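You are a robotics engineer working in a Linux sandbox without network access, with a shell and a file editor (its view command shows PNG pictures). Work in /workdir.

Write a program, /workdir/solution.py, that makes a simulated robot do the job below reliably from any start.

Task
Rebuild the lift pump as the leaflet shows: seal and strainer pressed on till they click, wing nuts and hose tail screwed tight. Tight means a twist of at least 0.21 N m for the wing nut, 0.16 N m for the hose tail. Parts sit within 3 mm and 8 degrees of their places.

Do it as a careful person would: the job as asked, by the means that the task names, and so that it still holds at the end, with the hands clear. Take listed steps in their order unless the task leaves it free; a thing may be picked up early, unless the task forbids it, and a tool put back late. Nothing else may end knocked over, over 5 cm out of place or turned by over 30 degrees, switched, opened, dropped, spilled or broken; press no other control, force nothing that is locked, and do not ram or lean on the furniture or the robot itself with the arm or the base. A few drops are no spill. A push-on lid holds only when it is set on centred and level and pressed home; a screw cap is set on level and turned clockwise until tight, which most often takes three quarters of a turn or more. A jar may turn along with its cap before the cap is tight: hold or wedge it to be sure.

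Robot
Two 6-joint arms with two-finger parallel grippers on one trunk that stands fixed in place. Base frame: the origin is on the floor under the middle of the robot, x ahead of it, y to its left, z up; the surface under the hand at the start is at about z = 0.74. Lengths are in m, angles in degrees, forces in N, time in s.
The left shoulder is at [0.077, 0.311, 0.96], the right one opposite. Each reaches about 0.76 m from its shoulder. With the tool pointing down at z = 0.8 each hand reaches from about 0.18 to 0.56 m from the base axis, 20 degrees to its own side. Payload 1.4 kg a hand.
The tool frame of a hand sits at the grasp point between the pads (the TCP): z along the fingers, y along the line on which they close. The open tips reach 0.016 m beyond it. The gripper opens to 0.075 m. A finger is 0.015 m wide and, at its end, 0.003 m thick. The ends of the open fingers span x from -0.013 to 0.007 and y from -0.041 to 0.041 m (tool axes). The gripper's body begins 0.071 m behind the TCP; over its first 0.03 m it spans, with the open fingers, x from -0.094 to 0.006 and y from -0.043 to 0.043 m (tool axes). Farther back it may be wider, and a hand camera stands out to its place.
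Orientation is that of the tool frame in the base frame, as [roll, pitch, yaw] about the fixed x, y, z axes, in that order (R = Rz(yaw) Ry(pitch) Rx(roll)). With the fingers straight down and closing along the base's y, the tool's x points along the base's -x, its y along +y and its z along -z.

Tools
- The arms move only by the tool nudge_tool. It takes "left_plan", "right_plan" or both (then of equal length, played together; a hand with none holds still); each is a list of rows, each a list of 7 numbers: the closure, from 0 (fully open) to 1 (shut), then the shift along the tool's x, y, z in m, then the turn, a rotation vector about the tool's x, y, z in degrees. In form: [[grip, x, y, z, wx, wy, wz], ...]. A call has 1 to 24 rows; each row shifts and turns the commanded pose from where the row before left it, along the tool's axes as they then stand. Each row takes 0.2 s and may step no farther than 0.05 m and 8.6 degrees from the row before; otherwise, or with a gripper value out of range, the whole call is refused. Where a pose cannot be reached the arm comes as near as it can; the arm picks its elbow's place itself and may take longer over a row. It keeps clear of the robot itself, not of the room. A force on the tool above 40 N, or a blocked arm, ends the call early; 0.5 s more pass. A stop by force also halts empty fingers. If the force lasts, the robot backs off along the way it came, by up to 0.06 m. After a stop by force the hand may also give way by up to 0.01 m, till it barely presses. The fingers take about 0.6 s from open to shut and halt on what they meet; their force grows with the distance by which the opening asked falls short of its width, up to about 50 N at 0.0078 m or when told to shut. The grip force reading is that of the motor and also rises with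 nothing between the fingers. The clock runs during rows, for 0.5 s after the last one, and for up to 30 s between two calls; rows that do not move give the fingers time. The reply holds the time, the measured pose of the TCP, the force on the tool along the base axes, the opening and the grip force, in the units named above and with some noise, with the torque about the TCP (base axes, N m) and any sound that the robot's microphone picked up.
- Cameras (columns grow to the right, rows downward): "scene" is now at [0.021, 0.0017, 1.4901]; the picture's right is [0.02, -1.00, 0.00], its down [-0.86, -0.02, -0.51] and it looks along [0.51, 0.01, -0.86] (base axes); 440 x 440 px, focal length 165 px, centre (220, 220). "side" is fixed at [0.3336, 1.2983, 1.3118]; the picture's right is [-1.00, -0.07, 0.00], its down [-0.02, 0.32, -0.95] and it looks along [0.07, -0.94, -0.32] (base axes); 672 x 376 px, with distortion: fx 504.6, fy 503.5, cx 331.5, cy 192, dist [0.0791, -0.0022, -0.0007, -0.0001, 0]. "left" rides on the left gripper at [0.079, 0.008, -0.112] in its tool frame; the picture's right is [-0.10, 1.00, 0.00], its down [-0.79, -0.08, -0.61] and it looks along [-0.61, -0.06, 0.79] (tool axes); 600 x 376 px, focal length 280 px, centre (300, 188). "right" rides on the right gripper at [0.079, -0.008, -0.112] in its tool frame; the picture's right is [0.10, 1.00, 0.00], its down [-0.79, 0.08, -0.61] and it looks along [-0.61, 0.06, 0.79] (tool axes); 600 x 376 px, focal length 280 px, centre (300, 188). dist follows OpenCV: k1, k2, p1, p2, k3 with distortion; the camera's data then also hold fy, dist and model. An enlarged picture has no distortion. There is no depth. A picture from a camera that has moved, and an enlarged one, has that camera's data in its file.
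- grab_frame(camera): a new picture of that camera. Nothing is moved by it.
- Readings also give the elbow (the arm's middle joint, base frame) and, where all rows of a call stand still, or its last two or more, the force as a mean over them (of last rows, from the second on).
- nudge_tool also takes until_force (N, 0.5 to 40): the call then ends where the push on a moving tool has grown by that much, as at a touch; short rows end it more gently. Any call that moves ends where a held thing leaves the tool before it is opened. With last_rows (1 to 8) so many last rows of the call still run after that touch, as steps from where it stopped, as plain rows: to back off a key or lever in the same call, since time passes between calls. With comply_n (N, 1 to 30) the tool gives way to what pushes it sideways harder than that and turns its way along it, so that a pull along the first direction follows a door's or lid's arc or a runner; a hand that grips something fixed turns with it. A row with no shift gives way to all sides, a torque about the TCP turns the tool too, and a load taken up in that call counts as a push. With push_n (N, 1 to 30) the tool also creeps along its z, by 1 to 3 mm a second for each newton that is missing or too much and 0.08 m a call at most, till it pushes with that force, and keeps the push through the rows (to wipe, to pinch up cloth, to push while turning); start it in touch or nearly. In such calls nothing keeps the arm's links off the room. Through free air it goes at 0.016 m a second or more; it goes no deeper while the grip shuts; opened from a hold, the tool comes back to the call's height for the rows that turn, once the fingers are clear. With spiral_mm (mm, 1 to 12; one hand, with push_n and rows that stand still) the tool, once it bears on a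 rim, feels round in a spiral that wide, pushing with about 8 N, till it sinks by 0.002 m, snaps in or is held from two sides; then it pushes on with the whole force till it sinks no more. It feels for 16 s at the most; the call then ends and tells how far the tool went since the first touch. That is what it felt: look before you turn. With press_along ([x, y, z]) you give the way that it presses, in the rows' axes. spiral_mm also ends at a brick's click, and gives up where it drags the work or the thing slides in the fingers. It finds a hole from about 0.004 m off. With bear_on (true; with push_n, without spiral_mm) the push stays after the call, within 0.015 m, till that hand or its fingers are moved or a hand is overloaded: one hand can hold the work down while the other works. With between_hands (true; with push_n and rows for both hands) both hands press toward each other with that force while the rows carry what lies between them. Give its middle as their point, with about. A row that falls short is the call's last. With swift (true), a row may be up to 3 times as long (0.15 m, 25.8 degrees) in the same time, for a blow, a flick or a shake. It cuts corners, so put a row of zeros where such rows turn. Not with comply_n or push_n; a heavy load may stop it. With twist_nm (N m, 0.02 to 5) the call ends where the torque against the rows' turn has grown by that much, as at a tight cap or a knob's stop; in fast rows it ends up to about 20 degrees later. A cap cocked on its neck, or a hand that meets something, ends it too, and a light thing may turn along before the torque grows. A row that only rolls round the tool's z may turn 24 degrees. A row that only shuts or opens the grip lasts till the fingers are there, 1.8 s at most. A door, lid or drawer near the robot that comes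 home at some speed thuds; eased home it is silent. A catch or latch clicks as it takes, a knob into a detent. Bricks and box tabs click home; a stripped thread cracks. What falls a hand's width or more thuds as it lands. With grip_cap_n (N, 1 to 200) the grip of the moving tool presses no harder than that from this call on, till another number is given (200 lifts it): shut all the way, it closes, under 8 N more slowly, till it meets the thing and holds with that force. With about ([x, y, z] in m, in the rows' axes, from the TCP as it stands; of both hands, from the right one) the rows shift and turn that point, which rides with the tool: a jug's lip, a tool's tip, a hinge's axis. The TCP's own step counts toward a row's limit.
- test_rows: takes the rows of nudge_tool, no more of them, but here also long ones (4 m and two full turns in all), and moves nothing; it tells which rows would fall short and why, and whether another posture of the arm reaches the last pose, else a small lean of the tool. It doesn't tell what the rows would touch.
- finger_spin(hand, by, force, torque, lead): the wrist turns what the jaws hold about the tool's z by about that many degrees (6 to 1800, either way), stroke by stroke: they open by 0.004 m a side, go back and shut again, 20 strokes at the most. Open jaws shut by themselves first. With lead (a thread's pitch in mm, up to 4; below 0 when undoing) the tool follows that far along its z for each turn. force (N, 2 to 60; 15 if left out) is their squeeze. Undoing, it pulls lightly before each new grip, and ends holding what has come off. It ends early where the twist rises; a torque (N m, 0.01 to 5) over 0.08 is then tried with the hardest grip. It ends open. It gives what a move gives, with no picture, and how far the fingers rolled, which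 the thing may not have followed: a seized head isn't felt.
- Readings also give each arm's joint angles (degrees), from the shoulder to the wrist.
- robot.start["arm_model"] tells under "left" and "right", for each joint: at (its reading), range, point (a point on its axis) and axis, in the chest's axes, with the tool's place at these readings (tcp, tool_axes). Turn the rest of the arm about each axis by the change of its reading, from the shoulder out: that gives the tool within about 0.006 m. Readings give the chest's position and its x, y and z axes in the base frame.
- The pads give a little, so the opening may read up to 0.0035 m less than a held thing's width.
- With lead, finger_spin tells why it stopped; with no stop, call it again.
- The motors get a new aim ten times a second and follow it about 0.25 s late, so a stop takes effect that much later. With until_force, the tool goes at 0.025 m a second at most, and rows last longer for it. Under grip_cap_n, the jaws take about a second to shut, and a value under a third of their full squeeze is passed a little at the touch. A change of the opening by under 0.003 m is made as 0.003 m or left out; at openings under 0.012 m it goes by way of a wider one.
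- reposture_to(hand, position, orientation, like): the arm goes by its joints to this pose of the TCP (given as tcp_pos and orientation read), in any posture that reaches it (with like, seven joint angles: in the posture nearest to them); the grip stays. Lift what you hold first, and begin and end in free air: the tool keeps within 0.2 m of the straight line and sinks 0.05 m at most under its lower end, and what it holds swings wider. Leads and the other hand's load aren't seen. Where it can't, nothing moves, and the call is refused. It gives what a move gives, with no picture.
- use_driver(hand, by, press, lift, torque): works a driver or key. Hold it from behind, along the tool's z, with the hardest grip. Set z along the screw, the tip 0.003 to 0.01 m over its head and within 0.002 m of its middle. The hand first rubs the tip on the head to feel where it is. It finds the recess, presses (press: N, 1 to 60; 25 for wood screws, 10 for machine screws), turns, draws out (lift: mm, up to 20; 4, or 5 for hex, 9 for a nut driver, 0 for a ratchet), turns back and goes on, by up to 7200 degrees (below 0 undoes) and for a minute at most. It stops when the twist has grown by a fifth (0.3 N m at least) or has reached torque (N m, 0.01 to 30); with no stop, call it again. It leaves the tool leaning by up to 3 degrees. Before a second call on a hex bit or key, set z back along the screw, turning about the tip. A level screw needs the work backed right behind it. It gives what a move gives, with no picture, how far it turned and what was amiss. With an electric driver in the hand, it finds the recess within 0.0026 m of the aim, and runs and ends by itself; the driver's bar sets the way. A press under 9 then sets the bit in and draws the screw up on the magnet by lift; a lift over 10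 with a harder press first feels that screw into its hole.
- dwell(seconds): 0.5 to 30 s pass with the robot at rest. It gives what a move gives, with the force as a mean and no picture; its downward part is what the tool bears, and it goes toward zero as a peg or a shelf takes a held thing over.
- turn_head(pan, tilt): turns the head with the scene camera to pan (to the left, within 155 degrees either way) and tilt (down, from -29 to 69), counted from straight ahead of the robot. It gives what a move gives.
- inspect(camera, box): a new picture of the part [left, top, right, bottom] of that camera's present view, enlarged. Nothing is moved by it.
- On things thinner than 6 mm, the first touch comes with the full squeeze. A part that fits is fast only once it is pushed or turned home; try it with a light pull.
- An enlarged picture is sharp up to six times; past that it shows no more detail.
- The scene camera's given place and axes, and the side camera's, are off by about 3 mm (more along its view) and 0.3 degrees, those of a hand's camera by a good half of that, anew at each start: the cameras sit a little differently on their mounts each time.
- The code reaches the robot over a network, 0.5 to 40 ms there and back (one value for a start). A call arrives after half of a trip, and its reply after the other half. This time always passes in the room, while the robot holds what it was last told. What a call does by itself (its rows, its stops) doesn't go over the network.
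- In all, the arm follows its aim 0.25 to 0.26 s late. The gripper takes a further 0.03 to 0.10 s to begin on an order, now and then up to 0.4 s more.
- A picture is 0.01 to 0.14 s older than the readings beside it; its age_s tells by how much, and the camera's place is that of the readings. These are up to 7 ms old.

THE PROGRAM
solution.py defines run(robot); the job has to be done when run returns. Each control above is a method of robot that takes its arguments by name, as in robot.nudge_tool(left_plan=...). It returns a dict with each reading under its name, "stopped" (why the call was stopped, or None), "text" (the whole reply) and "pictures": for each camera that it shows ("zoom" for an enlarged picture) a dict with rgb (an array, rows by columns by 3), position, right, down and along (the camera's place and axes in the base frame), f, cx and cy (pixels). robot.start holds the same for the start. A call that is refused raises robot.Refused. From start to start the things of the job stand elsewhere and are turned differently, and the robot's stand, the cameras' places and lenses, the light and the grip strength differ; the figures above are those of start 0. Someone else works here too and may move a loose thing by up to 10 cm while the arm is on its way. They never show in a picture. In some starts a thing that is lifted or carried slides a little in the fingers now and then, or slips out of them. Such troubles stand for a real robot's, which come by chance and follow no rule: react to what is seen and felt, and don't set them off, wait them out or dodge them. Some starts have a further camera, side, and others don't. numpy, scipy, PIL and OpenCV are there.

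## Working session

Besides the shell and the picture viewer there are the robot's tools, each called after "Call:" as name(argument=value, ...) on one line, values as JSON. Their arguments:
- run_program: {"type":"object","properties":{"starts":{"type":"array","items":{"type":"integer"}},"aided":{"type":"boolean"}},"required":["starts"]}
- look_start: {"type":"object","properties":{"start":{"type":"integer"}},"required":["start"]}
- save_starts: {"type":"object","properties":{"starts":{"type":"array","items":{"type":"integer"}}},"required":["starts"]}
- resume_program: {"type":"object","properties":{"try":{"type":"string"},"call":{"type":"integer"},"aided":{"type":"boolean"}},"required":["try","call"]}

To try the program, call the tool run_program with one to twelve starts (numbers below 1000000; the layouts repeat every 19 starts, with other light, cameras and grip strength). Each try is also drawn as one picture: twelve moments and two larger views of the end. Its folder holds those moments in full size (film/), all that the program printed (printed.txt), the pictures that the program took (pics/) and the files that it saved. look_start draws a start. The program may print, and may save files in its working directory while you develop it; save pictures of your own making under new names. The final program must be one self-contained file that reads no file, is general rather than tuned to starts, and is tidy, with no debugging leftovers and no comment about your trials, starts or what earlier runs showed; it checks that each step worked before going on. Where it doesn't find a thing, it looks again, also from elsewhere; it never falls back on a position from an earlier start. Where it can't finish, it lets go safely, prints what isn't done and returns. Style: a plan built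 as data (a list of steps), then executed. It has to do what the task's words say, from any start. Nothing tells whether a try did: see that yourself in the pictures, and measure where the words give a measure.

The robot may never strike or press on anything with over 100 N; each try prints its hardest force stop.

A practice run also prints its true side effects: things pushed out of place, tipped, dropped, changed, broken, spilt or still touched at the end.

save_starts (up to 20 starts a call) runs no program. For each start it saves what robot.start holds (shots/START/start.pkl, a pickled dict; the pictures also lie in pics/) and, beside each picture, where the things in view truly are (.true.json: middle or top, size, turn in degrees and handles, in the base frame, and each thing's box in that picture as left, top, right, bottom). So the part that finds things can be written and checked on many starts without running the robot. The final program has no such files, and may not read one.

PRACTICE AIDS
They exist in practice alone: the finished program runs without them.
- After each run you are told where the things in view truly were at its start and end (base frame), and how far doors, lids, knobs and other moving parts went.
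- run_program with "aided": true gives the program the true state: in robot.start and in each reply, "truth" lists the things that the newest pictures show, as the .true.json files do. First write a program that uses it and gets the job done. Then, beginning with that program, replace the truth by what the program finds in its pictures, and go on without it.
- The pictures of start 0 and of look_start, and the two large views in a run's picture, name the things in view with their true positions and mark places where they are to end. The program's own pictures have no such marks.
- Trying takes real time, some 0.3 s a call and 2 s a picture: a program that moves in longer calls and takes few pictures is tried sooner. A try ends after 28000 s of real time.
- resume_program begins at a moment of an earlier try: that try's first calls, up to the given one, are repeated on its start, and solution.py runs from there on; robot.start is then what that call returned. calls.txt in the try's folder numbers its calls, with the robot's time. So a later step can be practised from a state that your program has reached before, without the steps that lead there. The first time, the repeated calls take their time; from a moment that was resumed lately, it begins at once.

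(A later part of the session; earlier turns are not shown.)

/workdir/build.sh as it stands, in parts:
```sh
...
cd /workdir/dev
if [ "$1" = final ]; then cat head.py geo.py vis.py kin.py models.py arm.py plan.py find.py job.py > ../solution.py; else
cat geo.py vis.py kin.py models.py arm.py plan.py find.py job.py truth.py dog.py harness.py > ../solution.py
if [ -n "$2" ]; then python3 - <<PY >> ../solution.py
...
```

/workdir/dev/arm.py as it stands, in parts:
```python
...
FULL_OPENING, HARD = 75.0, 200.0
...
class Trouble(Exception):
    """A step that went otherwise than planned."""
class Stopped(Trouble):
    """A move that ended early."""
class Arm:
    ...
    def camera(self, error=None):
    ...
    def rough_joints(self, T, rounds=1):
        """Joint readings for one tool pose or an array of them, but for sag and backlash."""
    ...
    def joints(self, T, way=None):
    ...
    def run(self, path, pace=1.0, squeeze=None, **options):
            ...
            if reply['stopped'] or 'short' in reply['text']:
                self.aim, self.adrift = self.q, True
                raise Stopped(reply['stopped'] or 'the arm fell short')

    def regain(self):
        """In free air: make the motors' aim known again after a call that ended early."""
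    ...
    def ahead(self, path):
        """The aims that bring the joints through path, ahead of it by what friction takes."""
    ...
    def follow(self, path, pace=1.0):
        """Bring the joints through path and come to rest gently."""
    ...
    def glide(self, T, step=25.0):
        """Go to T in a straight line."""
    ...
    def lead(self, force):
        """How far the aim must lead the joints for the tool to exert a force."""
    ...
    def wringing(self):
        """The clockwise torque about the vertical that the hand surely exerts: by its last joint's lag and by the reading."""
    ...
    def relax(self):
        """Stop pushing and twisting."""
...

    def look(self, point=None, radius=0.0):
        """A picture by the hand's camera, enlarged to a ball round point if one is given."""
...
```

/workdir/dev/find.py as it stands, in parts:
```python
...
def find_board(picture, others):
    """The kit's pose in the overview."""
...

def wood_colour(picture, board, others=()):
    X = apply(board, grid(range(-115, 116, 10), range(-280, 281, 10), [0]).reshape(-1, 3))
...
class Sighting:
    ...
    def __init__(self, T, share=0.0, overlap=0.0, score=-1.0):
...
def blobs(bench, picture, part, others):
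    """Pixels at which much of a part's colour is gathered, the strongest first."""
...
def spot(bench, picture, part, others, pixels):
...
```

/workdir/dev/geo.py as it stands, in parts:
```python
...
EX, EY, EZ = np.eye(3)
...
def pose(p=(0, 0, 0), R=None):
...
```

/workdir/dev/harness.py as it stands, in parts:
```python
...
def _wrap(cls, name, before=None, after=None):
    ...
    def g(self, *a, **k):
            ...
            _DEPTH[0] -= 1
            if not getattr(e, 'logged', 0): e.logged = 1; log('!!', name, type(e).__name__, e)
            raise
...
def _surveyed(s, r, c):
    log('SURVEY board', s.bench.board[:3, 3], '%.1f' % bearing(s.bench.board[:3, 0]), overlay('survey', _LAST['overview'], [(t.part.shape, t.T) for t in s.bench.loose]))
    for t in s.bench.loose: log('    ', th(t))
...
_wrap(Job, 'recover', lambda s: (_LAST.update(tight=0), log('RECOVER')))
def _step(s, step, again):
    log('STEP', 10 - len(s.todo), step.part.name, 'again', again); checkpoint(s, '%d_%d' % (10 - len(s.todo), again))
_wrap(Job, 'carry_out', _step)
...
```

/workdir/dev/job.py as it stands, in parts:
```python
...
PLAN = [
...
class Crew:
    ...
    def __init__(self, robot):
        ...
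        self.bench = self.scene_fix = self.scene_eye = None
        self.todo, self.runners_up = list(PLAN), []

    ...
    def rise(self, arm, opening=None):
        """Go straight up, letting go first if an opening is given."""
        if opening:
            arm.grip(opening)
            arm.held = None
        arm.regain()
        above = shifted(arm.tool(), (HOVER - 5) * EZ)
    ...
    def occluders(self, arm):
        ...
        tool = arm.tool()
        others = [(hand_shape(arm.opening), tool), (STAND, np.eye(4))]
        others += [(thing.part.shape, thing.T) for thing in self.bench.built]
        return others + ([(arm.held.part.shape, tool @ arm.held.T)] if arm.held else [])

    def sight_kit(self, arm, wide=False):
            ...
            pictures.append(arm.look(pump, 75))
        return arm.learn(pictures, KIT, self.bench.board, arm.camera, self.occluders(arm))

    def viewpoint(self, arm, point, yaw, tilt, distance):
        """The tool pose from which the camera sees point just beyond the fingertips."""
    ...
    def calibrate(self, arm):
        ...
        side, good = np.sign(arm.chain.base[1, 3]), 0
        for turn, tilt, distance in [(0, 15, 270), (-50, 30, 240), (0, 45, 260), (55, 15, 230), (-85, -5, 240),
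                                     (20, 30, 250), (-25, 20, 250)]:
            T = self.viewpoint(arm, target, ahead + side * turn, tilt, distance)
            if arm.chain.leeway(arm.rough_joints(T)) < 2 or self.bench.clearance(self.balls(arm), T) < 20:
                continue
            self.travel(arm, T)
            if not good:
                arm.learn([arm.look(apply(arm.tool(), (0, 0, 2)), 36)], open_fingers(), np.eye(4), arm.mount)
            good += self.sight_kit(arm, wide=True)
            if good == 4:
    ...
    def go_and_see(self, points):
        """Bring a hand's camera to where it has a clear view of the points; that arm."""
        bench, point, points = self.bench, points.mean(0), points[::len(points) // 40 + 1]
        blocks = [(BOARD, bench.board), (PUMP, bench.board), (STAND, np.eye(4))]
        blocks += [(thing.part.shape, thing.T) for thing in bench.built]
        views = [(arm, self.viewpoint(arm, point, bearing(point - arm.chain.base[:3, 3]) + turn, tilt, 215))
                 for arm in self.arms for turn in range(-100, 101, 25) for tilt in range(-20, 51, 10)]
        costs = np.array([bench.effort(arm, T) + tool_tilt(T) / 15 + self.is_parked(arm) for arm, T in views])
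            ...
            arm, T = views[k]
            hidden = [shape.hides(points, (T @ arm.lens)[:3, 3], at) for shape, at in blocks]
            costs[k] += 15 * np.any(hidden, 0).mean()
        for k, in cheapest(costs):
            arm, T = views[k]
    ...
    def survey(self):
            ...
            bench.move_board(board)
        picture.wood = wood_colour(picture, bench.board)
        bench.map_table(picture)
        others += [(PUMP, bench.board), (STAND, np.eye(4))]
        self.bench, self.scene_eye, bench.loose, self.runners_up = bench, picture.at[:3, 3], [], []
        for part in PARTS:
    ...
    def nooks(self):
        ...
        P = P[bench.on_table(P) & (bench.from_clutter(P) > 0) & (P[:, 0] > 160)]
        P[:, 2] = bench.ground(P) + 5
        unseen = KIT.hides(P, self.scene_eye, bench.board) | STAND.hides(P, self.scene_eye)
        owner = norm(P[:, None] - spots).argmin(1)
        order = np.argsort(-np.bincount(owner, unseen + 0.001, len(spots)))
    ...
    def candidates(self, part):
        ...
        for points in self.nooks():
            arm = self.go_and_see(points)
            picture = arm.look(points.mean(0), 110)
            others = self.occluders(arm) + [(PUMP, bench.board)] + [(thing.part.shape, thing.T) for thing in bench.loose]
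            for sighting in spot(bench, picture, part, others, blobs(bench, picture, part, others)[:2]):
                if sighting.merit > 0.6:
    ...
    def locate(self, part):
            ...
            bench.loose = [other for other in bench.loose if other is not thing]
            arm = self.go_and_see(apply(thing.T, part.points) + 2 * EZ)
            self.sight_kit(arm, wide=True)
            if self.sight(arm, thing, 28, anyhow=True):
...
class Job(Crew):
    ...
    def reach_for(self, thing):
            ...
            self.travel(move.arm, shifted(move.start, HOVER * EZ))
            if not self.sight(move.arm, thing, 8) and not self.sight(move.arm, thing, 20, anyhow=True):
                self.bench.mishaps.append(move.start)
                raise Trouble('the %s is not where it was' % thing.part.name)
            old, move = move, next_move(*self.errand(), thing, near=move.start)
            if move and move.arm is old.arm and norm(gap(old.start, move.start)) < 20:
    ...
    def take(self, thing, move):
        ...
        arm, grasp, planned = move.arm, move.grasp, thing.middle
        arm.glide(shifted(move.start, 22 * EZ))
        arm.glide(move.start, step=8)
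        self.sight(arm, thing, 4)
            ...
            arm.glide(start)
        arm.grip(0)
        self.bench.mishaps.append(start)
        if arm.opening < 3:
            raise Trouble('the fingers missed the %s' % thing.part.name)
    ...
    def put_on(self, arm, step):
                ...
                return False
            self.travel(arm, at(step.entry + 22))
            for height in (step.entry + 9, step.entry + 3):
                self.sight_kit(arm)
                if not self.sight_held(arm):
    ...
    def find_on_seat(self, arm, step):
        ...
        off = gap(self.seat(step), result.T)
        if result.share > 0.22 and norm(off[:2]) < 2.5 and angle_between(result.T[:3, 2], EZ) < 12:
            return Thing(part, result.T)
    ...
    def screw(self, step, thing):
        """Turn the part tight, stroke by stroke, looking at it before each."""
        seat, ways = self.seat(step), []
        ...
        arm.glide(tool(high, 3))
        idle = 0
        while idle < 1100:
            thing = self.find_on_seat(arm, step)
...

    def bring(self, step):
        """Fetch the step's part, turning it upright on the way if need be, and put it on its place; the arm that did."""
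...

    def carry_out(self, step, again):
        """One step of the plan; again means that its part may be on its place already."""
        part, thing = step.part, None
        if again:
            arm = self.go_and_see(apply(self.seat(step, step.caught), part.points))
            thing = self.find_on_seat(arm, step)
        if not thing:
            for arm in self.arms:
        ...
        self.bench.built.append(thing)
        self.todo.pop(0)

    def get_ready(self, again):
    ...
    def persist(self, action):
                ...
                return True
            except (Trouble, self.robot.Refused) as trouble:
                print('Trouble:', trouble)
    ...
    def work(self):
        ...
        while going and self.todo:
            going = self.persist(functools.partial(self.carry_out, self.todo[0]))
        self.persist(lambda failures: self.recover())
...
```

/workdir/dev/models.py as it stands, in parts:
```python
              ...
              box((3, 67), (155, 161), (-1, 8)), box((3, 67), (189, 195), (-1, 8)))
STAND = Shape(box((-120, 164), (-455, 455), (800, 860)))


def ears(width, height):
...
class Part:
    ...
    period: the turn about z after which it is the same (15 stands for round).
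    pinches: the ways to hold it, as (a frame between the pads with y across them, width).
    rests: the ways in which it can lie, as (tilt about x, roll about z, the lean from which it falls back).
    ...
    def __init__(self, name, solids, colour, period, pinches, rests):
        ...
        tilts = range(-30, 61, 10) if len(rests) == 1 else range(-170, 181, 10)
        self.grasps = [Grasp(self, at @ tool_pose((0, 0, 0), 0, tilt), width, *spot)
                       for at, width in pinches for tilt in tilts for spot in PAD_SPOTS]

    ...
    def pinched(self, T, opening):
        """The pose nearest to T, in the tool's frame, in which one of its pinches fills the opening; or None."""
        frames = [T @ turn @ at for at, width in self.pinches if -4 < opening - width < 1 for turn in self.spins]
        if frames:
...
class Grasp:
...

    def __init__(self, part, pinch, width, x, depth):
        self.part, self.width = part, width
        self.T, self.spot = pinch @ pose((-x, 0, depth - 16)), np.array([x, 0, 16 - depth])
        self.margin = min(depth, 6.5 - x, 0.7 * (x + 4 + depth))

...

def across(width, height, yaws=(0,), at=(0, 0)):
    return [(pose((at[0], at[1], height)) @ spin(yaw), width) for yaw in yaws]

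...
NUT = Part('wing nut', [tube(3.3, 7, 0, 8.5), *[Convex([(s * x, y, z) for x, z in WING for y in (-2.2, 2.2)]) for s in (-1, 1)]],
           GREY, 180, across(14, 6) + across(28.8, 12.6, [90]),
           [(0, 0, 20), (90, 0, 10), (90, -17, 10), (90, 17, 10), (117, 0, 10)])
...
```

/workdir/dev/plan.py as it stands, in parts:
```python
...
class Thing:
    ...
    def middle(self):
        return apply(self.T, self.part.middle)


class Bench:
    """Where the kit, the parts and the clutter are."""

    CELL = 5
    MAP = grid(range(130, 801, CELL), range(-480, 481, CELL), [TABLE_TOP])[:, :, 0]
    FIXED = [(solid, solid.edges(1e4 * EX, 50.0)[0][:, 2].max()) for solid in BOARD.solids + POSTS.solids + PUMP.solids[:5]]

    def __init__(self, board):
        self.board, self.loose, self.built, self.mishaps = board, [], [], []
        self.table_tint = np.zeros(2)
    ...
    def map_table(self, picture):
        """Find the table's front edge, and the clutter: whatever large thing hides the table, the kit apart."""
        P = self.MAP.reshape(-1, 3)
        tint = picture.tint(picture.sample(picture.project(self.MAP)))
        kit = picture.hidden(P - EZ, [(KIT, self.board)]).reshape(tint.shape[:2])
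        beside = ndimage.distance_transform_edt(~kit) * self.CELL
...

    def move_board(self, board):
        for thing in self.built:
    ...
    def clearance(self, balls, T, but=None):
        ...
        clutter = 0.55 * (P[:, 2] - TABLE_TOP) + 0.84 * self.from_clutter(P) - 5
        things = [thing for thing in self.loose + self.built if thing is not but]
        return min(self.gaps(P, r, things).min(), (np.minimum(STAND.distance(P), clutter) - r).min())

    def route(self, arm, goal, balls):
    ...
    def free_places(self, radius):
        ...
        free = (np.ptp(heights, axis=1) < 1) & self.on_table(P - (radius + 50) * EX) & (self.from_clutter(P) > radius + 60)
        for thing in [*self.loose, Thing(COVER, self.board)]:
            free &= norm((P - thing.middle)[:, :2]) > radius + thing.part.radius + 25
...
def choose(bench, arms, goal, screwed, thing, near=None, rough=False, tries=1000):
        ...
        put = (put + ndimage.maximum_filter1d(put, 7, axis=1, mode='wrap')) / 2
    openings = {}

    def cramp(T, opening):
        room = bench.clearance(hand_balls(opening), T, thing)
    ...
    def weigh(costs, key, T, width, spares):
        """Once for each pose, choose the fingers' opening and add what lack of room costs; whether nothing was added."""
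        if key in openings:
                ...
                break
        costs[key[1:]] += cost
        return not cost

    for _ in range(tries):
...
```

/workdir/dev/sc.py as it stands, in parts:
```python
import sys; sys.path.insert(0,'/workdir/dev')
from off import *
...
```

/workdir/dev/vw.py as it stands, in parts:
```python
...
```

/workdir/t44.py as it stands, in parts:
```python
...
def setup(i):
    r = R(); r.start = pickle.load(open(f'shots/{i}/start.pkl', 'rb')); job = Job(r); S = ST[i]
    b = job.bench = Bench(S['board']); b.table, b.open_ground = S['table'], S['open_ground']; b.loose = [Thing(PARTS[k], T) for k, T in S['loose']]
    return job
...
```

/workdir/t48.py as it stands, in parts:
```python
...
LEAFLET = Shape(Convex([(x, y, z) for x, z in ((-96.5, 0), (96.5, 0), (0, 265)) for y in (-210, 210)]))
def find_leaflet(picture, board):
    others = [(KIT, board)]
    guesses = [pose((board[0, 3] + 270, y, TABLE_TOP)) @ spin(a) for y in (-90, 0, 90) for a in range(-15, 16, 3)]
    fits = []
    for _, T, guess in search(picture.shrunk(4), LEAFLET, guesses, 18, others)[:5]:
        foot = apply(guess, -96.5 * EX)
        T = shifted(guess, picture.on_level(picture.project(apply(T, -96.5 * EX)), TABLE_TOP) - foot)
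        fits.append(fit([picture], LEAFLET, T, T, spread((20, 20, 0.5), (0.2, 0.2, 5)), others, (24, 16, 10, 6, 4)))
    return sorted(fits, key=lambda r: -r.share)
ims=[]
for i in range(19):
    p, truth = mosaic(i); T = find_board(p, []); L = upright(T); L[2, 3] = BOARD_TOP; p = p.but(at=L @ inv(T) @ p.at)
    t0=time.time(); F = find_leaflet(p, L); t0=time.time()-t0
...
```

View /workdir/pics/m.png

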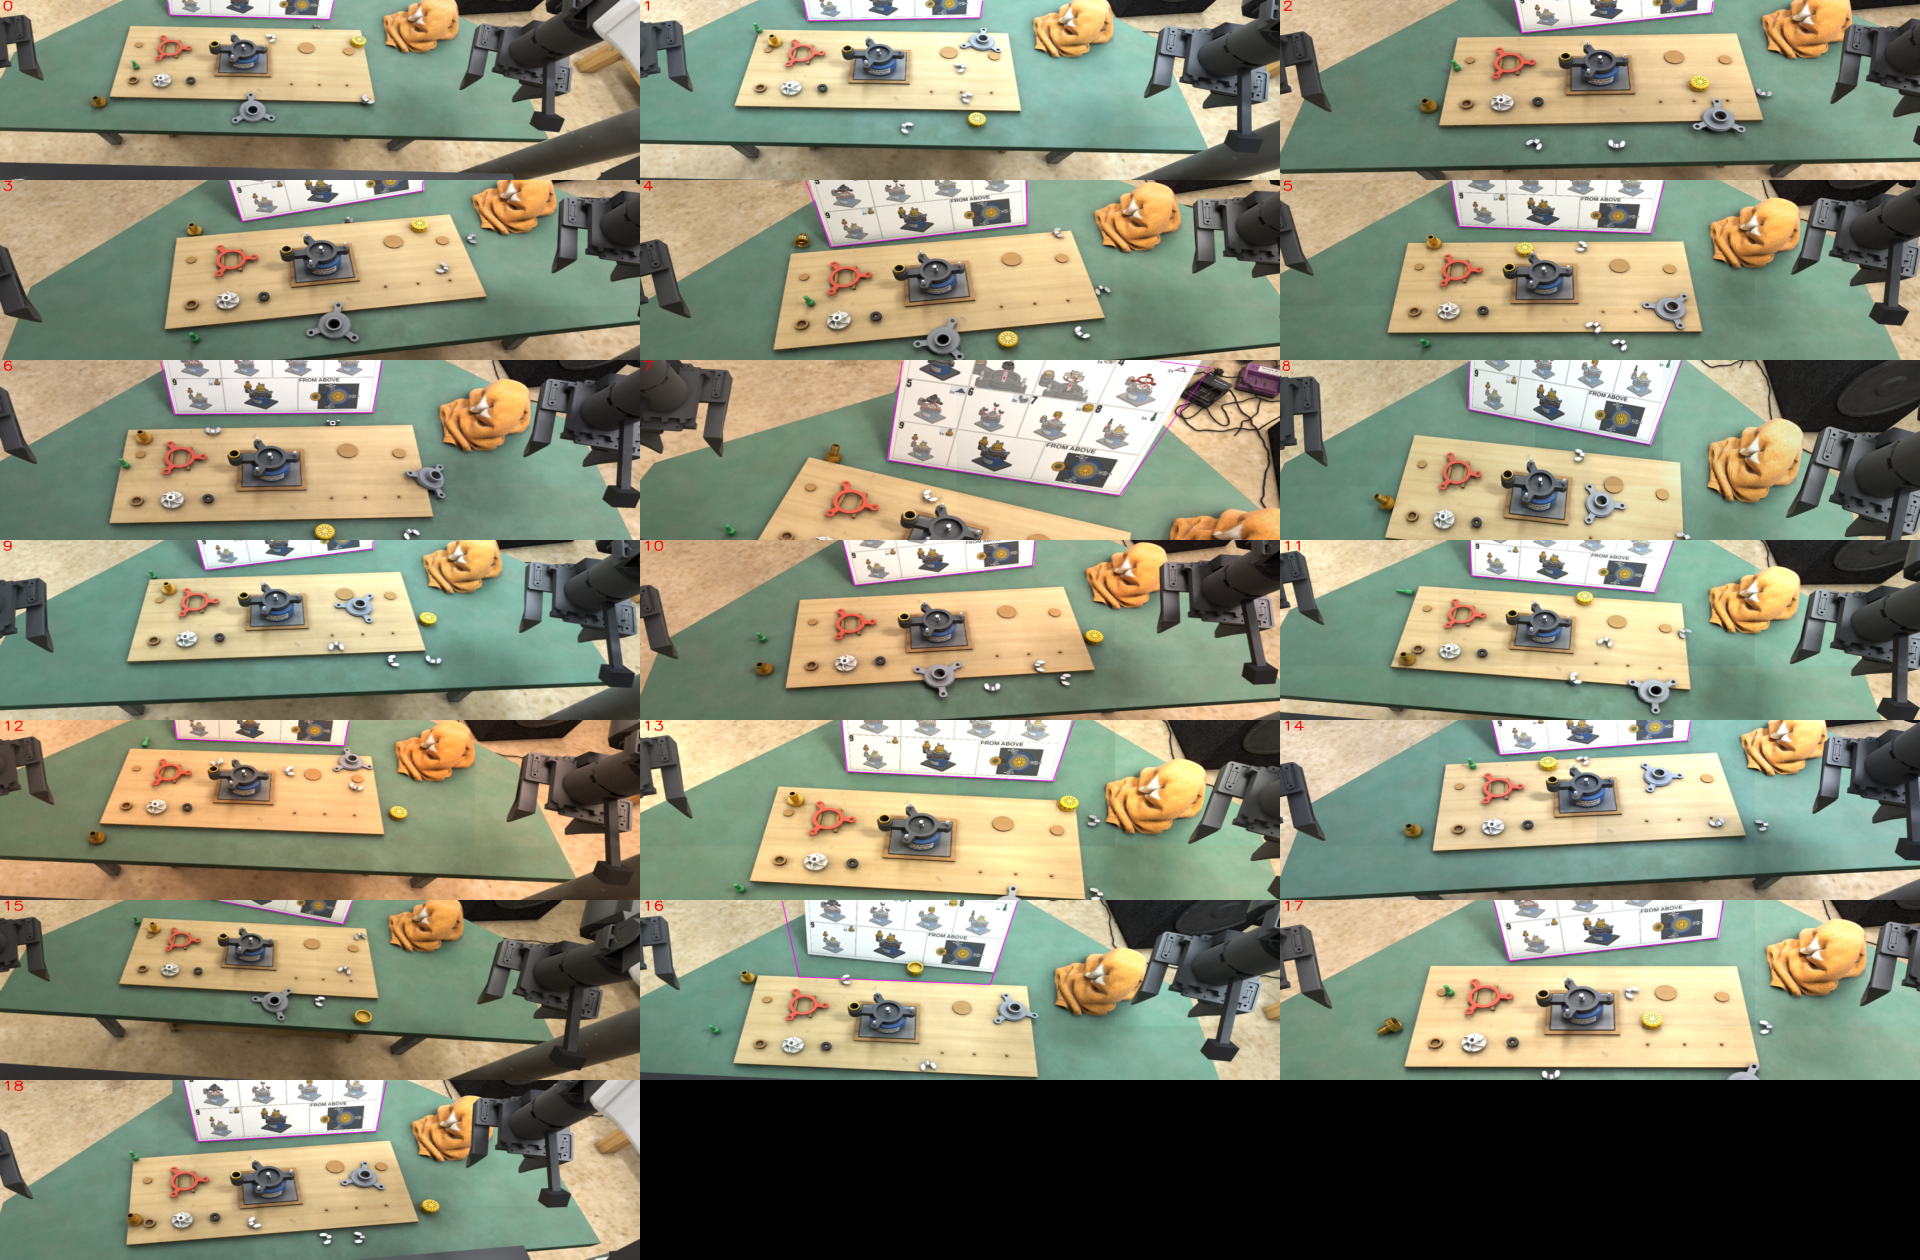

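```bash
cd /workdir && cp -r dev old/dev_ctx8a && python3 - <<'E'
import re
def sub(fn, a, b, n=1):
    s = open('dev/' + fn).read(); assert s.count(a) >= 1, (fn, a); assert n == 0 or s.count(a) == n, (fn, a, s.count(a))
    open('dev/' + fn, 'w').write(s.replace(a, b))
# models
sub('models.py', "STAND = Shape(box((-120, 164), (-455, 455), (800, 860)))\n",
"""STAND = Shape(box((-120, 164), (-455, 455), (800, 860)))
LEAFLET = Shape(Convex([(x, y, z) for x, z in ((0, 0), (193, 0), (96.5, 265)) for y in (-210, 210)]))
""")
sub('models.py', "    pinches: the ways to hold it, as (a frame between the pads with y across them, width).",
 "    pinches: the ways to hold it, as (a frame between the pads with y across them, width, how far it bears off their middle).")
sub('models.py', """Grasp(self, at @ tool_pose((0, 0, 0), 0, tilt), width, *spot)
                       for at, width in pinches""", """Grasp(self, at @ tool_pose((0, 0, 0), 0, tilt), width, *spot, skew)
                       for at, width, skew in pinches""")
sub('models.py', "for at, width in self.pinches if -4 < opening - width < 1 for turn in self.spins]", "for at, width, _ in self.pinches if -4 < opening - width < 1 for turn in self.spins]")
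sub('models.py', "def __init__(self, part, pinch, width, x, depth):", "def __init__(self, part, pinch, width, x, depth, skew=0):")
sub('models.py', "self.margin = min(depth, 6.5 - x, 0.7 * (x + 4 + depth))", "self.margin = min(depth, 6.5 - x, 0.7 * (x + 4 + depth)) - skew")
sub('models.py', """def across(width, height, yaws=(0,), at=(0, 0)):
    return [(pose((at[0], at[1], height)) @ spin(yaw), width) for yaw in yaws]""",
"""def across(width, height, yaws=(0,), at=(0, 0), skew=0):
    return [(pose((at[0], at[1], height)) @ spin(yaw), width, skew) for yaw in yaws]""")
sub('models.py', "across(14, 6) + across(28.8, 12.6, [90]),", "across(14, 6) + across(28.8, 12.6, [90]) + across(28.8, 12.6, [73, 107], skew=2),")
# arm
sub('arm.py', """                self.aim, self.adrift = self.q, True
                raise Stopped(reply['stopped'] or 'the arm fell short')
""", """                miss = norm(gap(self.tool(), self.tool(self.aim)).reshape(2, 3)).max()
                self.aim, self.adrift = self.q, True
                if reply['stopped'] or miss > 6:
                    raise Stopped(reply['stopped'] or 'the arm fell short')
                return
""")
# plan
sub('plan.py', '''    """Where the kit, the parts and the clutter are."""''', '''    """Where the kit, the leaflet, the parts and the clutter are."""''')
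sub('plan.py', "self.board, self.loose, self.built, self.mishaps = board, [], [], []", "self.board, self.leaflet, self.loose, self.built, self.mishaps = board, None, [], [], []")
sub('plan.py', """whatever large thing hides the table, the kit apart.""", """whatever large thing hides the table, kit and leaflet apart.""")
sub('plan.py', "kit = picture.hidden(P - EZ, [(KIT, self.board)]).reshape(tint.shape[:2])", "kit = picture.hidden(P - EZ, [(KIT, self.board), (LEAFLET, self.leaflet)]).reshape(tint.shape[:2])")
sub('plan.py', """    def move_board(self, board):""", '''    def scenery(self):
        """The shapes, with their poses, that stand in the way of a view, the pump apart."""
        return [(STAND, np.eye(4)), (LEAFLET, self.leaflet)] + [(thing.part.shape, thing.T) for thing in self.built]

    def unseen(self, P, eye):
        """Which of the points P cannot be seen from eye."""
        return np.any([shape.hides(P, eye, at) for shape, at in [(KIT, self.board), *self.scenery()]], 0)

    def move_board(self, board):''')
sub('plan.py', """        things = [thing for thing in self.loose + self.built if thing is not but]
        return min(self.gaps(P, r, things).min(), (np.minimum(STAND.distance(P), clutter) - r).min())
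""", """        shunned = np.min([clutter, STAND.distance(P) - 12, LEAFLET.distance(apply(inv(self.leaflet), P)) - 4], 0)
        return min(self.gaps(P, r, [thing for thing in self.loose + self.built if thing is not but]).min(), (shunned - r).min())
""")
sub('plan.py', """        for thing in [*self.loose, Thing(COVER, self.board)]:""", """        free &= LEAFLET.distance(apply(inv(self.leaflet), P)) > radius + 70
        for thing in [*self.loose, Thing(COVER, self.board)]:""")
sub('plan.py', """        return apply(self.T, self.part.middle)


class Bench""", """        return apply(self.T, self.part.middle)

    @property
    def crown(self):
        \"\"\"Some points just over it.\"\"\"
        P = apply(self.T, self.part.points)
        return P[P[:, 2] > P[:, 2].min() + 2][::len(P) // 25 + 1] + 2 * EZ


class Bench""")
sub('plan.py', '''    openings = {}

    def cramp''', '''    openings, crown = {}, thing.crown

    def cramp''')
sub('plan.py', '''add what lack of room costs; whether''', '''add what lack of room or of sight costs; whether''')
sub('plan.py', """        costs[key[1:]] += cost
        return not cost
""", """        if costs is take and np.isfinite(cost):
            cost += 6 * bench.unseen(crown, (shifted(T, HOVER * EZ) @ arms[key[1]].lens)[:3, 3]).mean()
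        costs[key[1:]] += cost
        return not cost
""")
# find
sub('find.py', """def wood_colour(""", '''def find_leaflet(picture, board):
    """The pose of the leaflet, which stands behind the kit; or None."""
    guesses = [pose((board[0, 3] + 175, y, TABLE_TOP)) @ spin(a) for y in (-90, 0, 90) for a in range(-15, 16, 3)]
    fits, others = [], [(KIT, board)]
    for _, T, guess in search(picture.shrunk(4), LEAFLET, guesses, 18, others)[:8]:
        T = pose(picture.on_level(picture.project(T[:3, 3]), TABLE_TOP), guess[:3, :3])
        fits.append(fit([picture], LEAFLET, T, T, spread((20, 20, 0.5), (0.2, 0.2, 5)), others, (24, 16, 10, 6, 4)))
    fits = [result for result in fits if result.share > 0.45 and BOARD.distance((inv(board) @ result.T)[None, :3, 3]) > 18]
    return max(fits, key=lambda result: result.share).T if fits else None


def wood_colour(''')
# job
sub('job.py', """        others = [(hand_shape(arm.opening), tool), (STAND, np.eye(4))]
        others += [(thing.part.shape, thing.T) for thing in self.bench.built]
""", """        others = [(hand_shape(arm.opening), tool), *self.bench.scenery()]
""")
sub('job.py', """        if opening:
            arm.grip(opening)
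            arm.held = None
""", """        if opening:
            arm.held = None
            arm.grip(opening)
""")
sub('job.py', """        for turn, tilt, distance in [(0, 15, 270), (-50, 30, 240), (0, 45, 260), (55, 15, 230), (-85, -5, 240),
                                     (20, 30, 250), (-25, 20, 250)]:
            T = self.viewpoint(arm, target, ahead + side * turn, tilt, distance)
            if arm.chain.leeway(arm.rough_joints(T)) < 2 or self.bench.clearance(self.balls(arm), T) < 20:
                continue
            self.travel(arm, T)
""", """        for turn, tilt, distance in [(0, 15, 270), (-50, 30, 240), (0, 45, 260), (55, 15, 230), (-85, -5, 240),
                                     (20, 30, 250), (-25, 20, 250)]:
            views = [self.viewpoint(arm, target, ahead + side * turn * (1 - tame), tilt + (40 - tilt) * tame, distance)
                     for tame in (0, 0.2, 0.4, 0.6)]
            views = [T for T in views if arm.chain.leeway(arm.rough_joints(T)) > 2 and self.bench.clearance(self.balls(arm), T) > 20]
            if not views:
                continue
            self.travel(arm, views[0])
""")
sub('job.py', '''to where it has a clear view of the points; that arm."""''', '''to where it has a clear view of the points; that arm, or None."""''')
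sub('job.py', """        blocks = [(BOARD, bench.board), (PUMP, bench.board), (STAND, np.eye(4))]
        blocks += [(thing.part.shape, thing.T) for thing in bench.built]
""", "")
sub('job.py', "for turn in range(-100, 101, 25) for tilt in range(-20, 51, 10)]", "for turn in range(-120, 121, 20) for tilt in range(-20, 61, 10)]")
sub('job.py', """            hidden = [shape.hides(points, (T @ arm.lens)[:3, 3], at) for shape, at in blocks]
            costs[k] += 15 * np.any(hidden, 0).mean()
""", """            hidden = bench.unseen(points, (T @ arm.lens)[:3, 3]).mean()
            costs[k] += 15 * hidden + 60 * hidden ** 3
""")
sub('job.py', """                return arm
        raise Trouble('there is no view of that place')
""", """                return arm
""")
sub('job.py', """        picture.wood = wood_colour(picture, bench.board)
        bench.map_table(picture)
        others += [(PUMP, bench.board), (STAND, np.eye(4))]
""", """        leaflet = find_leaflet(picture, bench.board)
        if leaflet is None and bench.leaflet is None:
            raise Trouble('the leaflet is not to be seen')
        bench.leaflet = bench.leaflet if leaflet is None else leaflet
        picture.wood = wood_colour(picture, bench.board)
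        bench.map_table(picture)
        others = [(PUMP, bench.board), *bench.scenery()]
""")
sub('job.py', """        P[:, 2] = bench.ground(P) + 5
        unseen = KIT.hides(P, self.scene_eye, bench.board) | STAND.hides(P, self.scene_eye)
""", """        P = P[~LEAFLET.hides(P + EZ, self.scene_eye, bench.leaflet)]
        P[:, 2] = bench.ground(P) + 5
        unseen = bench.unseen(P, self.scene_eye)
""")
sub('job.py', """            arm = self.go_and_see(points)
            picture""", """            arm = self.go_and_see(points)
            if not arm:
                continue
            picture""")
sub('job.py', """            arm = self.go_and_see(apply(thing.T, part.points) + 2 * EZ)
            self.sight_kit""", """            arm = self.go_and_see(thing.crown)
            if not arm:
                continue
            self.sight_kit""")
sub('job.py', """            if not self.sight(move.arm, thing, 8) and not self.sight(move.arm, thing, 20, anyhow=True):
""", """            blind = self.bench.unseen(thing.crown, move.arm.camera()[:3, 3]).mean() > 0.5
            if not (blind or self.sight(move.arm, thing, 8) or self.sight(move.arm, thing, 20, anyhow=True)):
""")
sub('job.py', """        arm.glide(shifted(move.start, 22 * EZ))
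""", """        self.bench.mishaps.append(move.start)
        arm.glide(shifted(move.start, 22 * EZ))
""")
sub('job.py', """        arm.grip(0)
        self.bench.mishaps.append(start)
""", """        arm.grip(0)
""")
sub('job.py', """            self.travel(arm, at(step.entry + 22))
            for height""", """            self.travel(arm, at(step.entry + 22))
            self.begun = True
            for height""")
sub('job.py', "self.todo, self.runners_up = list(PLAN), []", "self.todo, self.begun, self.runners_up = list(PLAN), False, []")
sub('job.py', "if result.share > 0.22 and norm(off[:2]) < 2.5 and", "if result.share > 0.22 and norm(off[:2]) < 2.5 and off[2] > -3 and")
sub('job.py', '''    def carry_out(self, step, again):
        """One step of the plan; again means that its part may be on its place already."""
        part, thing = step.part, None
        if again:
            arm = self.go_and_see(apply(self.seat(step, step.caught), part.points))
            thing = self.find_on_seat(arm, step)
''', '''    def carry_out(self, step):
        """One step of the plan, or what is left of it."""
        part, thing = step.part, None
        if self.begun:
            arm = self.go_and_see(Thing(part, self.seat(step, step.caught)).crown)
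            thing = arm and self.find_on_seat(arm, step)
''')
sub('job.py', """        self.todo.pop(0)
""", """        self.todo, self.begun = self.todo[1:], False
""")
sub('job.py', "going = self.persist(functools.partial(self.carry_out, self.todo[0]))", "going = self.persist(lambda failures: self.carry_out(self.todo[0]))")
sub('job.py', """            except (Trouble, self.robot.Refused) as trouble:""", """            except Exception as trouble:""")
s = open('dev/job.py').read()
a, b = s.index("        idle = 0\n"), s.index("    def bring(")
s = s[:a] + '''        idle, firm, end = 0, 0, low
        while idle < 1300:
            thing = self.find_on_seat(arm, step)
            if not thing:
                raise Trouble('the %s is not on its thread' % step.part.name)
            rest, start = self.height(thing) - step.seat, high
            gently = rest < 3 or firm
            if step.part is NUT:
                square = high - (high - bearing((inv(seat) @ thing.T)[:3, 0]) + 12) % 90 + 12
                start = min(high, square if gently and square > low + 35 else square + 12)
            if firm and start < end + 45 and start > low + 120:
                start -= 90
            idle, least = (0, rest) if rest < least - 0.5 else (idle + max(start - low, 90), least)
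            grip = [*arc(high, start), arm.joints(tool(start)), 0]
            turn = list(arc(start, low) + arm.lead(-(2.5 if rest > step.release - step.seat - 1.5 else 0.5) * EZ))
            try:
                arm.run(arm.ahead(grip if gently else grip + turn), 3, squeeze=HARD if gently else 30)
                twist = self.tighten(arm, step, turn, firm) if gently else 0
            except Stopped:
                if arm.opening > 3:
                    raise
                twist = 0
                arm.let_go(TURNING_OPENING)
            firm = firm + (twist > step.twist + 0.05) if twist > step.twist - 0.05 else 0
            if firm == 2:
                self.rise(arm)
                return arm
            end = low + (bearing((inv(seat) @ arm.tool() @ inv(hold))[:3, 0]) - low + 30) % 360 - 30
            arm.follow([TURNING_OPENING, arm.joints(tool(end, 3)), *arc(end, high, 3)], 3)
        raise Trouble('the %s does not screw down' % step.part.name)

    def tighten(self, arm, step, turn, firm):
        """Turn till the twist rises, unless the part was firm before, then in small steps till it is tight; the twist."""
        width, most = arm.opening, 0
        if not firm:
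            with contextlib.suppress(Stopped):
                arm.run(arm.ahead(turn), 2, twist_nm=0.15)
                return 0
        T, axis = arm.tool(), self.seat(step)[:3, 3]
        with contextlib.suppress(Stopped):
            for angle in np.arange(3, min(turn_between(T, arm.tool(turn[-1])) + 8, 30 if firm else 50), 3.5):
                if most > step.twist + 0.13 or abs(arm.opening - width) > 1.5:
                    break
                arm.run([arm.joints(turned(T, axis, -angle * EZ))])
                most = max(most, arm.wringing())
        arm.let_go(TURNING_OPENING)
        return most

''' + s[b:]
s = s.replace('''"""Turn the part tight, stroke by stroke, looking at it before each."""''', '''"""Turn the part, looking at it before each stroke, till it has proved tight in two different grips."""''')
open('dev/job.py', 'w').write(s)
sub('arm.py', """    def look(self, point=None""", """    def let_go(self, opening):
        self.relax()
        self.grip(opening)
        self.regain()

    def look(self, point=None""")
sub('harness.py', """def _step(s, step, again):
    log(""", """_AG = [None, 0]
def _step(s, step):
    _AG[:] = step, (_AG[1] + 1 if _AG[0] is step else 0); again = _AG[1]
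    log(""")
sub('harness.py', "log('!!', name, type(e).__name__, e)", "log('!!', name, type(e).__name__, e, '' if isinstance(e, Trouble) else _tb.format_exc())")
sub('harness.py', "'%.1f' % bearing(s.bench.board[:3, 0]), overlay", "'%.1f' % bearing(s.bench.board[:3, 0]), 'leaflet', s.bench.leaflet[:2, 3].round(), '%.0f' % bearing(s.bench.leaflet[:3, 0]), overlay")
open('dev/head.py', 'w').write('''"""Rebuild the lift pump: seal, impeller, gasket, cover, wing nuts, strainer, poppet and hose tail.

The scene camera finds the kit and the loose parts by fitting models of them to its picture. Each arm learns its own
errors from the pump as its camera sees it. The steps of PLAN are then carried out in turn: a part is found from close
by, taken (and stood upright first if it lies), measured in the hand, put on its place, pressed or screwed home, and
checked by sight, by its click or by its twist. A step that fails is taken up again from a new look.
"""
''')
E
cat > t42.py <<'E'
import sys; sys.path.insert(0,'/workdir/dev')
from vw import *
from sc import mosaic
ims = []; STATES = {}
def survey(bench, p):
    others = [(PUMP, bench.board), *bench.scenery()]
    out = []
    for part, n in ((COVER, 1), (GASKET, 1), (IMPELLER, 1), (STRAINER, 1), (TAIL, 1), (POPPET, 1), (SEAL, 1), (NUT, 3)):
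        t0 = time.time()
        found = spot(bench, p, part, others, blobs(bench, p, part, others)[:n + 2])
        for k, s in enumerate(found):
            out.append((part, s, k < n, time.time() - t0))
        others += [(part.shape, s.T) for s in found[:n]]
    return out
for i in [int(a) for a in sys.argv[1].split(',')]:
    p, truth = mosaic(i); T = find_board(p, []); L = upright(T); L[2, 3] = BOARD_TOP; p = p.but(at=L @ inv(T) @ p.at)
    bench = Bench(L); bench.leaflet = find_leaflet(p, L); p.wood = wood_colour(p, L); bench.map_table(p)
    out = survey(bench, p)
    print('==', i, L[:3, 3], bench.leaflet[:2, 3])
    for part, s, kept, t in out:
        m = apply(s.T, part.middle)
        c = [(norm(np.array(x['centre']) * 1000 - m), x) for x in truth if NAMES.get(x['name']) is part]
        d, x = min(c, key=lambda a: a[0]) if c else (999, dict(tilt=-1))
        if kept and (d > 14 or abs(angle_between(s.T[:3, 2], EZ) - x['tilt']) > 12 or s.merit < 0.7) or not kept and d < 25: print('  %-9s %s sh %.2f ov %.2f sc %.2f d %3.0f tilt %3.0f/%3d %.1fs' % (part.name, '*' if kept else ' ', s.share, s.overlap, s.score, d, angle_between(s.T[:3, 2], EZ), x['tilt'], t), '<<<' if d > 16 or not kept else '')
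        elif not kept and s.merit > 0.8: print('      (false %s sh %.2f ov %.2f)' % (part.name, s.share, s.overlap))
    im = draw(p, [(part.shape, s.T) for part, s, kept, t in out if kept] + [(LEAFLET, bench.leaflet)])
    edge = bench.MAP[np.abs(bench.open_ground) < 6]
    for u in p.project(edge): cv2.circle(im, tuple(u.astype(int)), 2, (0, 0, 255), -1)
    for u in p.project(bench.MAP[(bench.table > 0.5) & (np.roll(bench.table, 1, 0) < 0.5)]): cv2.circle(im, tuple(u.astype(int)), 2, (255, 0, 0), -1)
    ims.append(im)
    print('  found', sum(k for _, _, k, _ in out), 'time %.0f' % sum({id(p): t for p, _, _, t in out}.values()))
    STATES[i] = dict(board=L, leaflet=bench.leaflet, loose=[(PARTS.index(part), s.T) for part, s, kept, t in out if kept], table=bench.table, open_ground=bench.open_ground)
sheet(ims, 3, 640, 330, '/workdir/pics/m%s.png' % sys.argv[2]); pickle.dump(STATES, open('/workdir/states%s.pkl' % sys.argv[2], 'wb'))
E
export OMP_NUM_THREADS=1; (python3 t42.py 0,1,2,3,4,5,6,7,8,9 a > a.txt 2>&1 & python3 t42.py 10,11,12,13,14,15,16,17,18 b > b.txt 2>&1; wait); cat a.txt b.txt
```

```text
== 0 [502.47  20.55 754.  ] [685.16  10.33]
  gasket    * sh 0.63 ov 0.68 sc 0.77 d  15 tilt   0/  0 0.6s 
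  wing nut  * sh 0.42 ov 0.46 sc 0.41 d  14 tilt 119/117 17.3s 
  found 10 time 42
== 1 [497.31  65.92 754.  ] [681.83  43.02]
  poppet    * sh 0.72 ov 0.83 sc 0.82 d  21 tilt   1/  0 1.5s <<<
      (false wing nut sh 0.56 ov 0.25)
  found 10 time 39
== 2 [494.66 -27.13 754.  ] [675.16 -73.93]
  gasket    * sh 0.70 ov 0.70 sc 0.85 d  14 tilt   0/  0 0.6s 
      (false seal sh 0.51 ov 0.35)
  found 10 time 30
== 3 [493.69 -29.27 754.  ] [696.89 -79.12]
  wing nut  * sh 0.44 ov 0.66 sc 0.43 d   5 tilt  89/ 76 7.8s 
  found 10 time 35
== 4 [446.95  16.01 754.  ] [604.63  20.76]
  wing nut  * sh 0.52 ov 0.69 sc 0.68 d  11 tilt 113/ 90 11.9s 
  found 10 time 38
== 5 [392.16  15.58 754.  ] [567.54  -3.58]
  wing nut  * sh 0.62 ov 0.74 sc 0.78 d   6 tilt 110/ 90 11.3s 
  found 10 time 41
== 6 [396.97  20.65 754.  ] [576.43  13.86]
  found 10 time 36
== 7 [347.74  18.38 754.  ] [544.57 -37.67]
  found 10 time 41
== 8 [402.03  15.06 754.  ] [600.51  -7.42]
      (false wing nut sh 0.50 ov 0.34)
  found 10 time 47
== 9 [490.52  21.73 754.  ] [690.05 -15.77]
  cover     * sh 0.58 ov 0.79 sc 0.87 d  15 tilt   0/  0 3.9s 
  wing nut  * sh 0.40 ov 0.74 sc 0.69 d   3 tilt 118/ 90 4.7s 
  found 10 time 31
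== 10 [439.89 -30.82 754.  ] [638.36 -62.89]
  found 10 time 38
== 11 [445.27  20.21 754.  ] [621.74  -6.7 ]
  wing nut  * sh 0.54 ov 0.70 sc 0.71 d   4 tilt 119/ 90 12.0s 
  found 10 time 43
== 12 [495.94  71.75 754.  ] [674.4   50.21]
  found 10 time 28
== 13 [397.77  28.24 754.  ] [590.23 -16.3 ]
  gasket    * sh 0.70 ov 0.71 sc 0.85 d  20 tilt   0/  0 0.6s <<<
  wing nut  * sh 0.55 ov 0.76 sc 0.78 d   8 tilt 114/ 90 6.4s 
  wing nut  * sh 0.49 ov 0.73 sc 0.72 d   7 tilt 115/ 90 6.4s 
  found 10 time 30
== 14 [490.59 -33.4  754.  ] [663.82 -63.29]
  wing nut  * sh 0.62 ov 0.69 sc 0.76 d   4 tilt 117/ 90 8.9s 
  found 10 time 33
== 15 [542.69  20.26 754.  ] [744.69 -12.62]
  poppet    * sh 0.64 ov 0.82 sc 0.75 d  22 tilt   1/  0 1.6s <<<
  found 10 time 42
== 16 [343.5   20.41 754.  ] [536.21   5.52]
  hose tail * sh 0.60 ov 0.84 sc 0.94 d  18 tilt   1/  0 4.7s <<<
  wing nut  * sh 0.66 ov 0.77 sc 0.75 d   1 tilt 105/ 90 12.1s 
  found 9 time 40
== 17 [394.61  14.07 754.  ] [580.24 -48.51]
  found 10 time 34
== 18 [393.57 -32.17 754.  ] [568.66 -93.59]
  found 10 time 36
```

```bash
cd /workdir && sed -i "s/b.table, b.open_ground = S\['table'\], S\['open_ground'\];/b.table, b.open_ground, b.leaflet = S['table'], S['open_ground'], S['leaflet'];/" t44.py && export OMP_NUM_THREADS=1; (timeout 500 python3 t44.py 0,1,2,3,4,5,6,7,8,9 > a.txt 2>&1 & timeout 500 python3 t44.py 10,11,12,13,14,15,16,17,18 > b.txt 2>&1; wait); cat sum44.py; python3 sum44.py 2>&1 | head -70
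```

```text
import sys,re
txt=sys.stdin.read()
for blk in txt.split('== ')[1:]:
    L=blk.split('\n'); print('==',L[0], end=' ')
    steps=re.split(r'\n  (?=\w)', '\n'+'\n'.join(L[1:]))[1:]
    print([s.count('->') for s in steps], 'first costs', [re.findall(r' c(\d+)', s)[:1] for s in steps][4:7], 'max time', max(map(float, re.findall(r'([\d.]+)s', blk))))
    for s in steps:
        if 'TROUBLE' in s or 'NOFIT' in s or s.count('->')>2 or (len(sys.argv) > 1 and '->' in s and sys.argv[1] in s): print('  '+s.rstrip())
```

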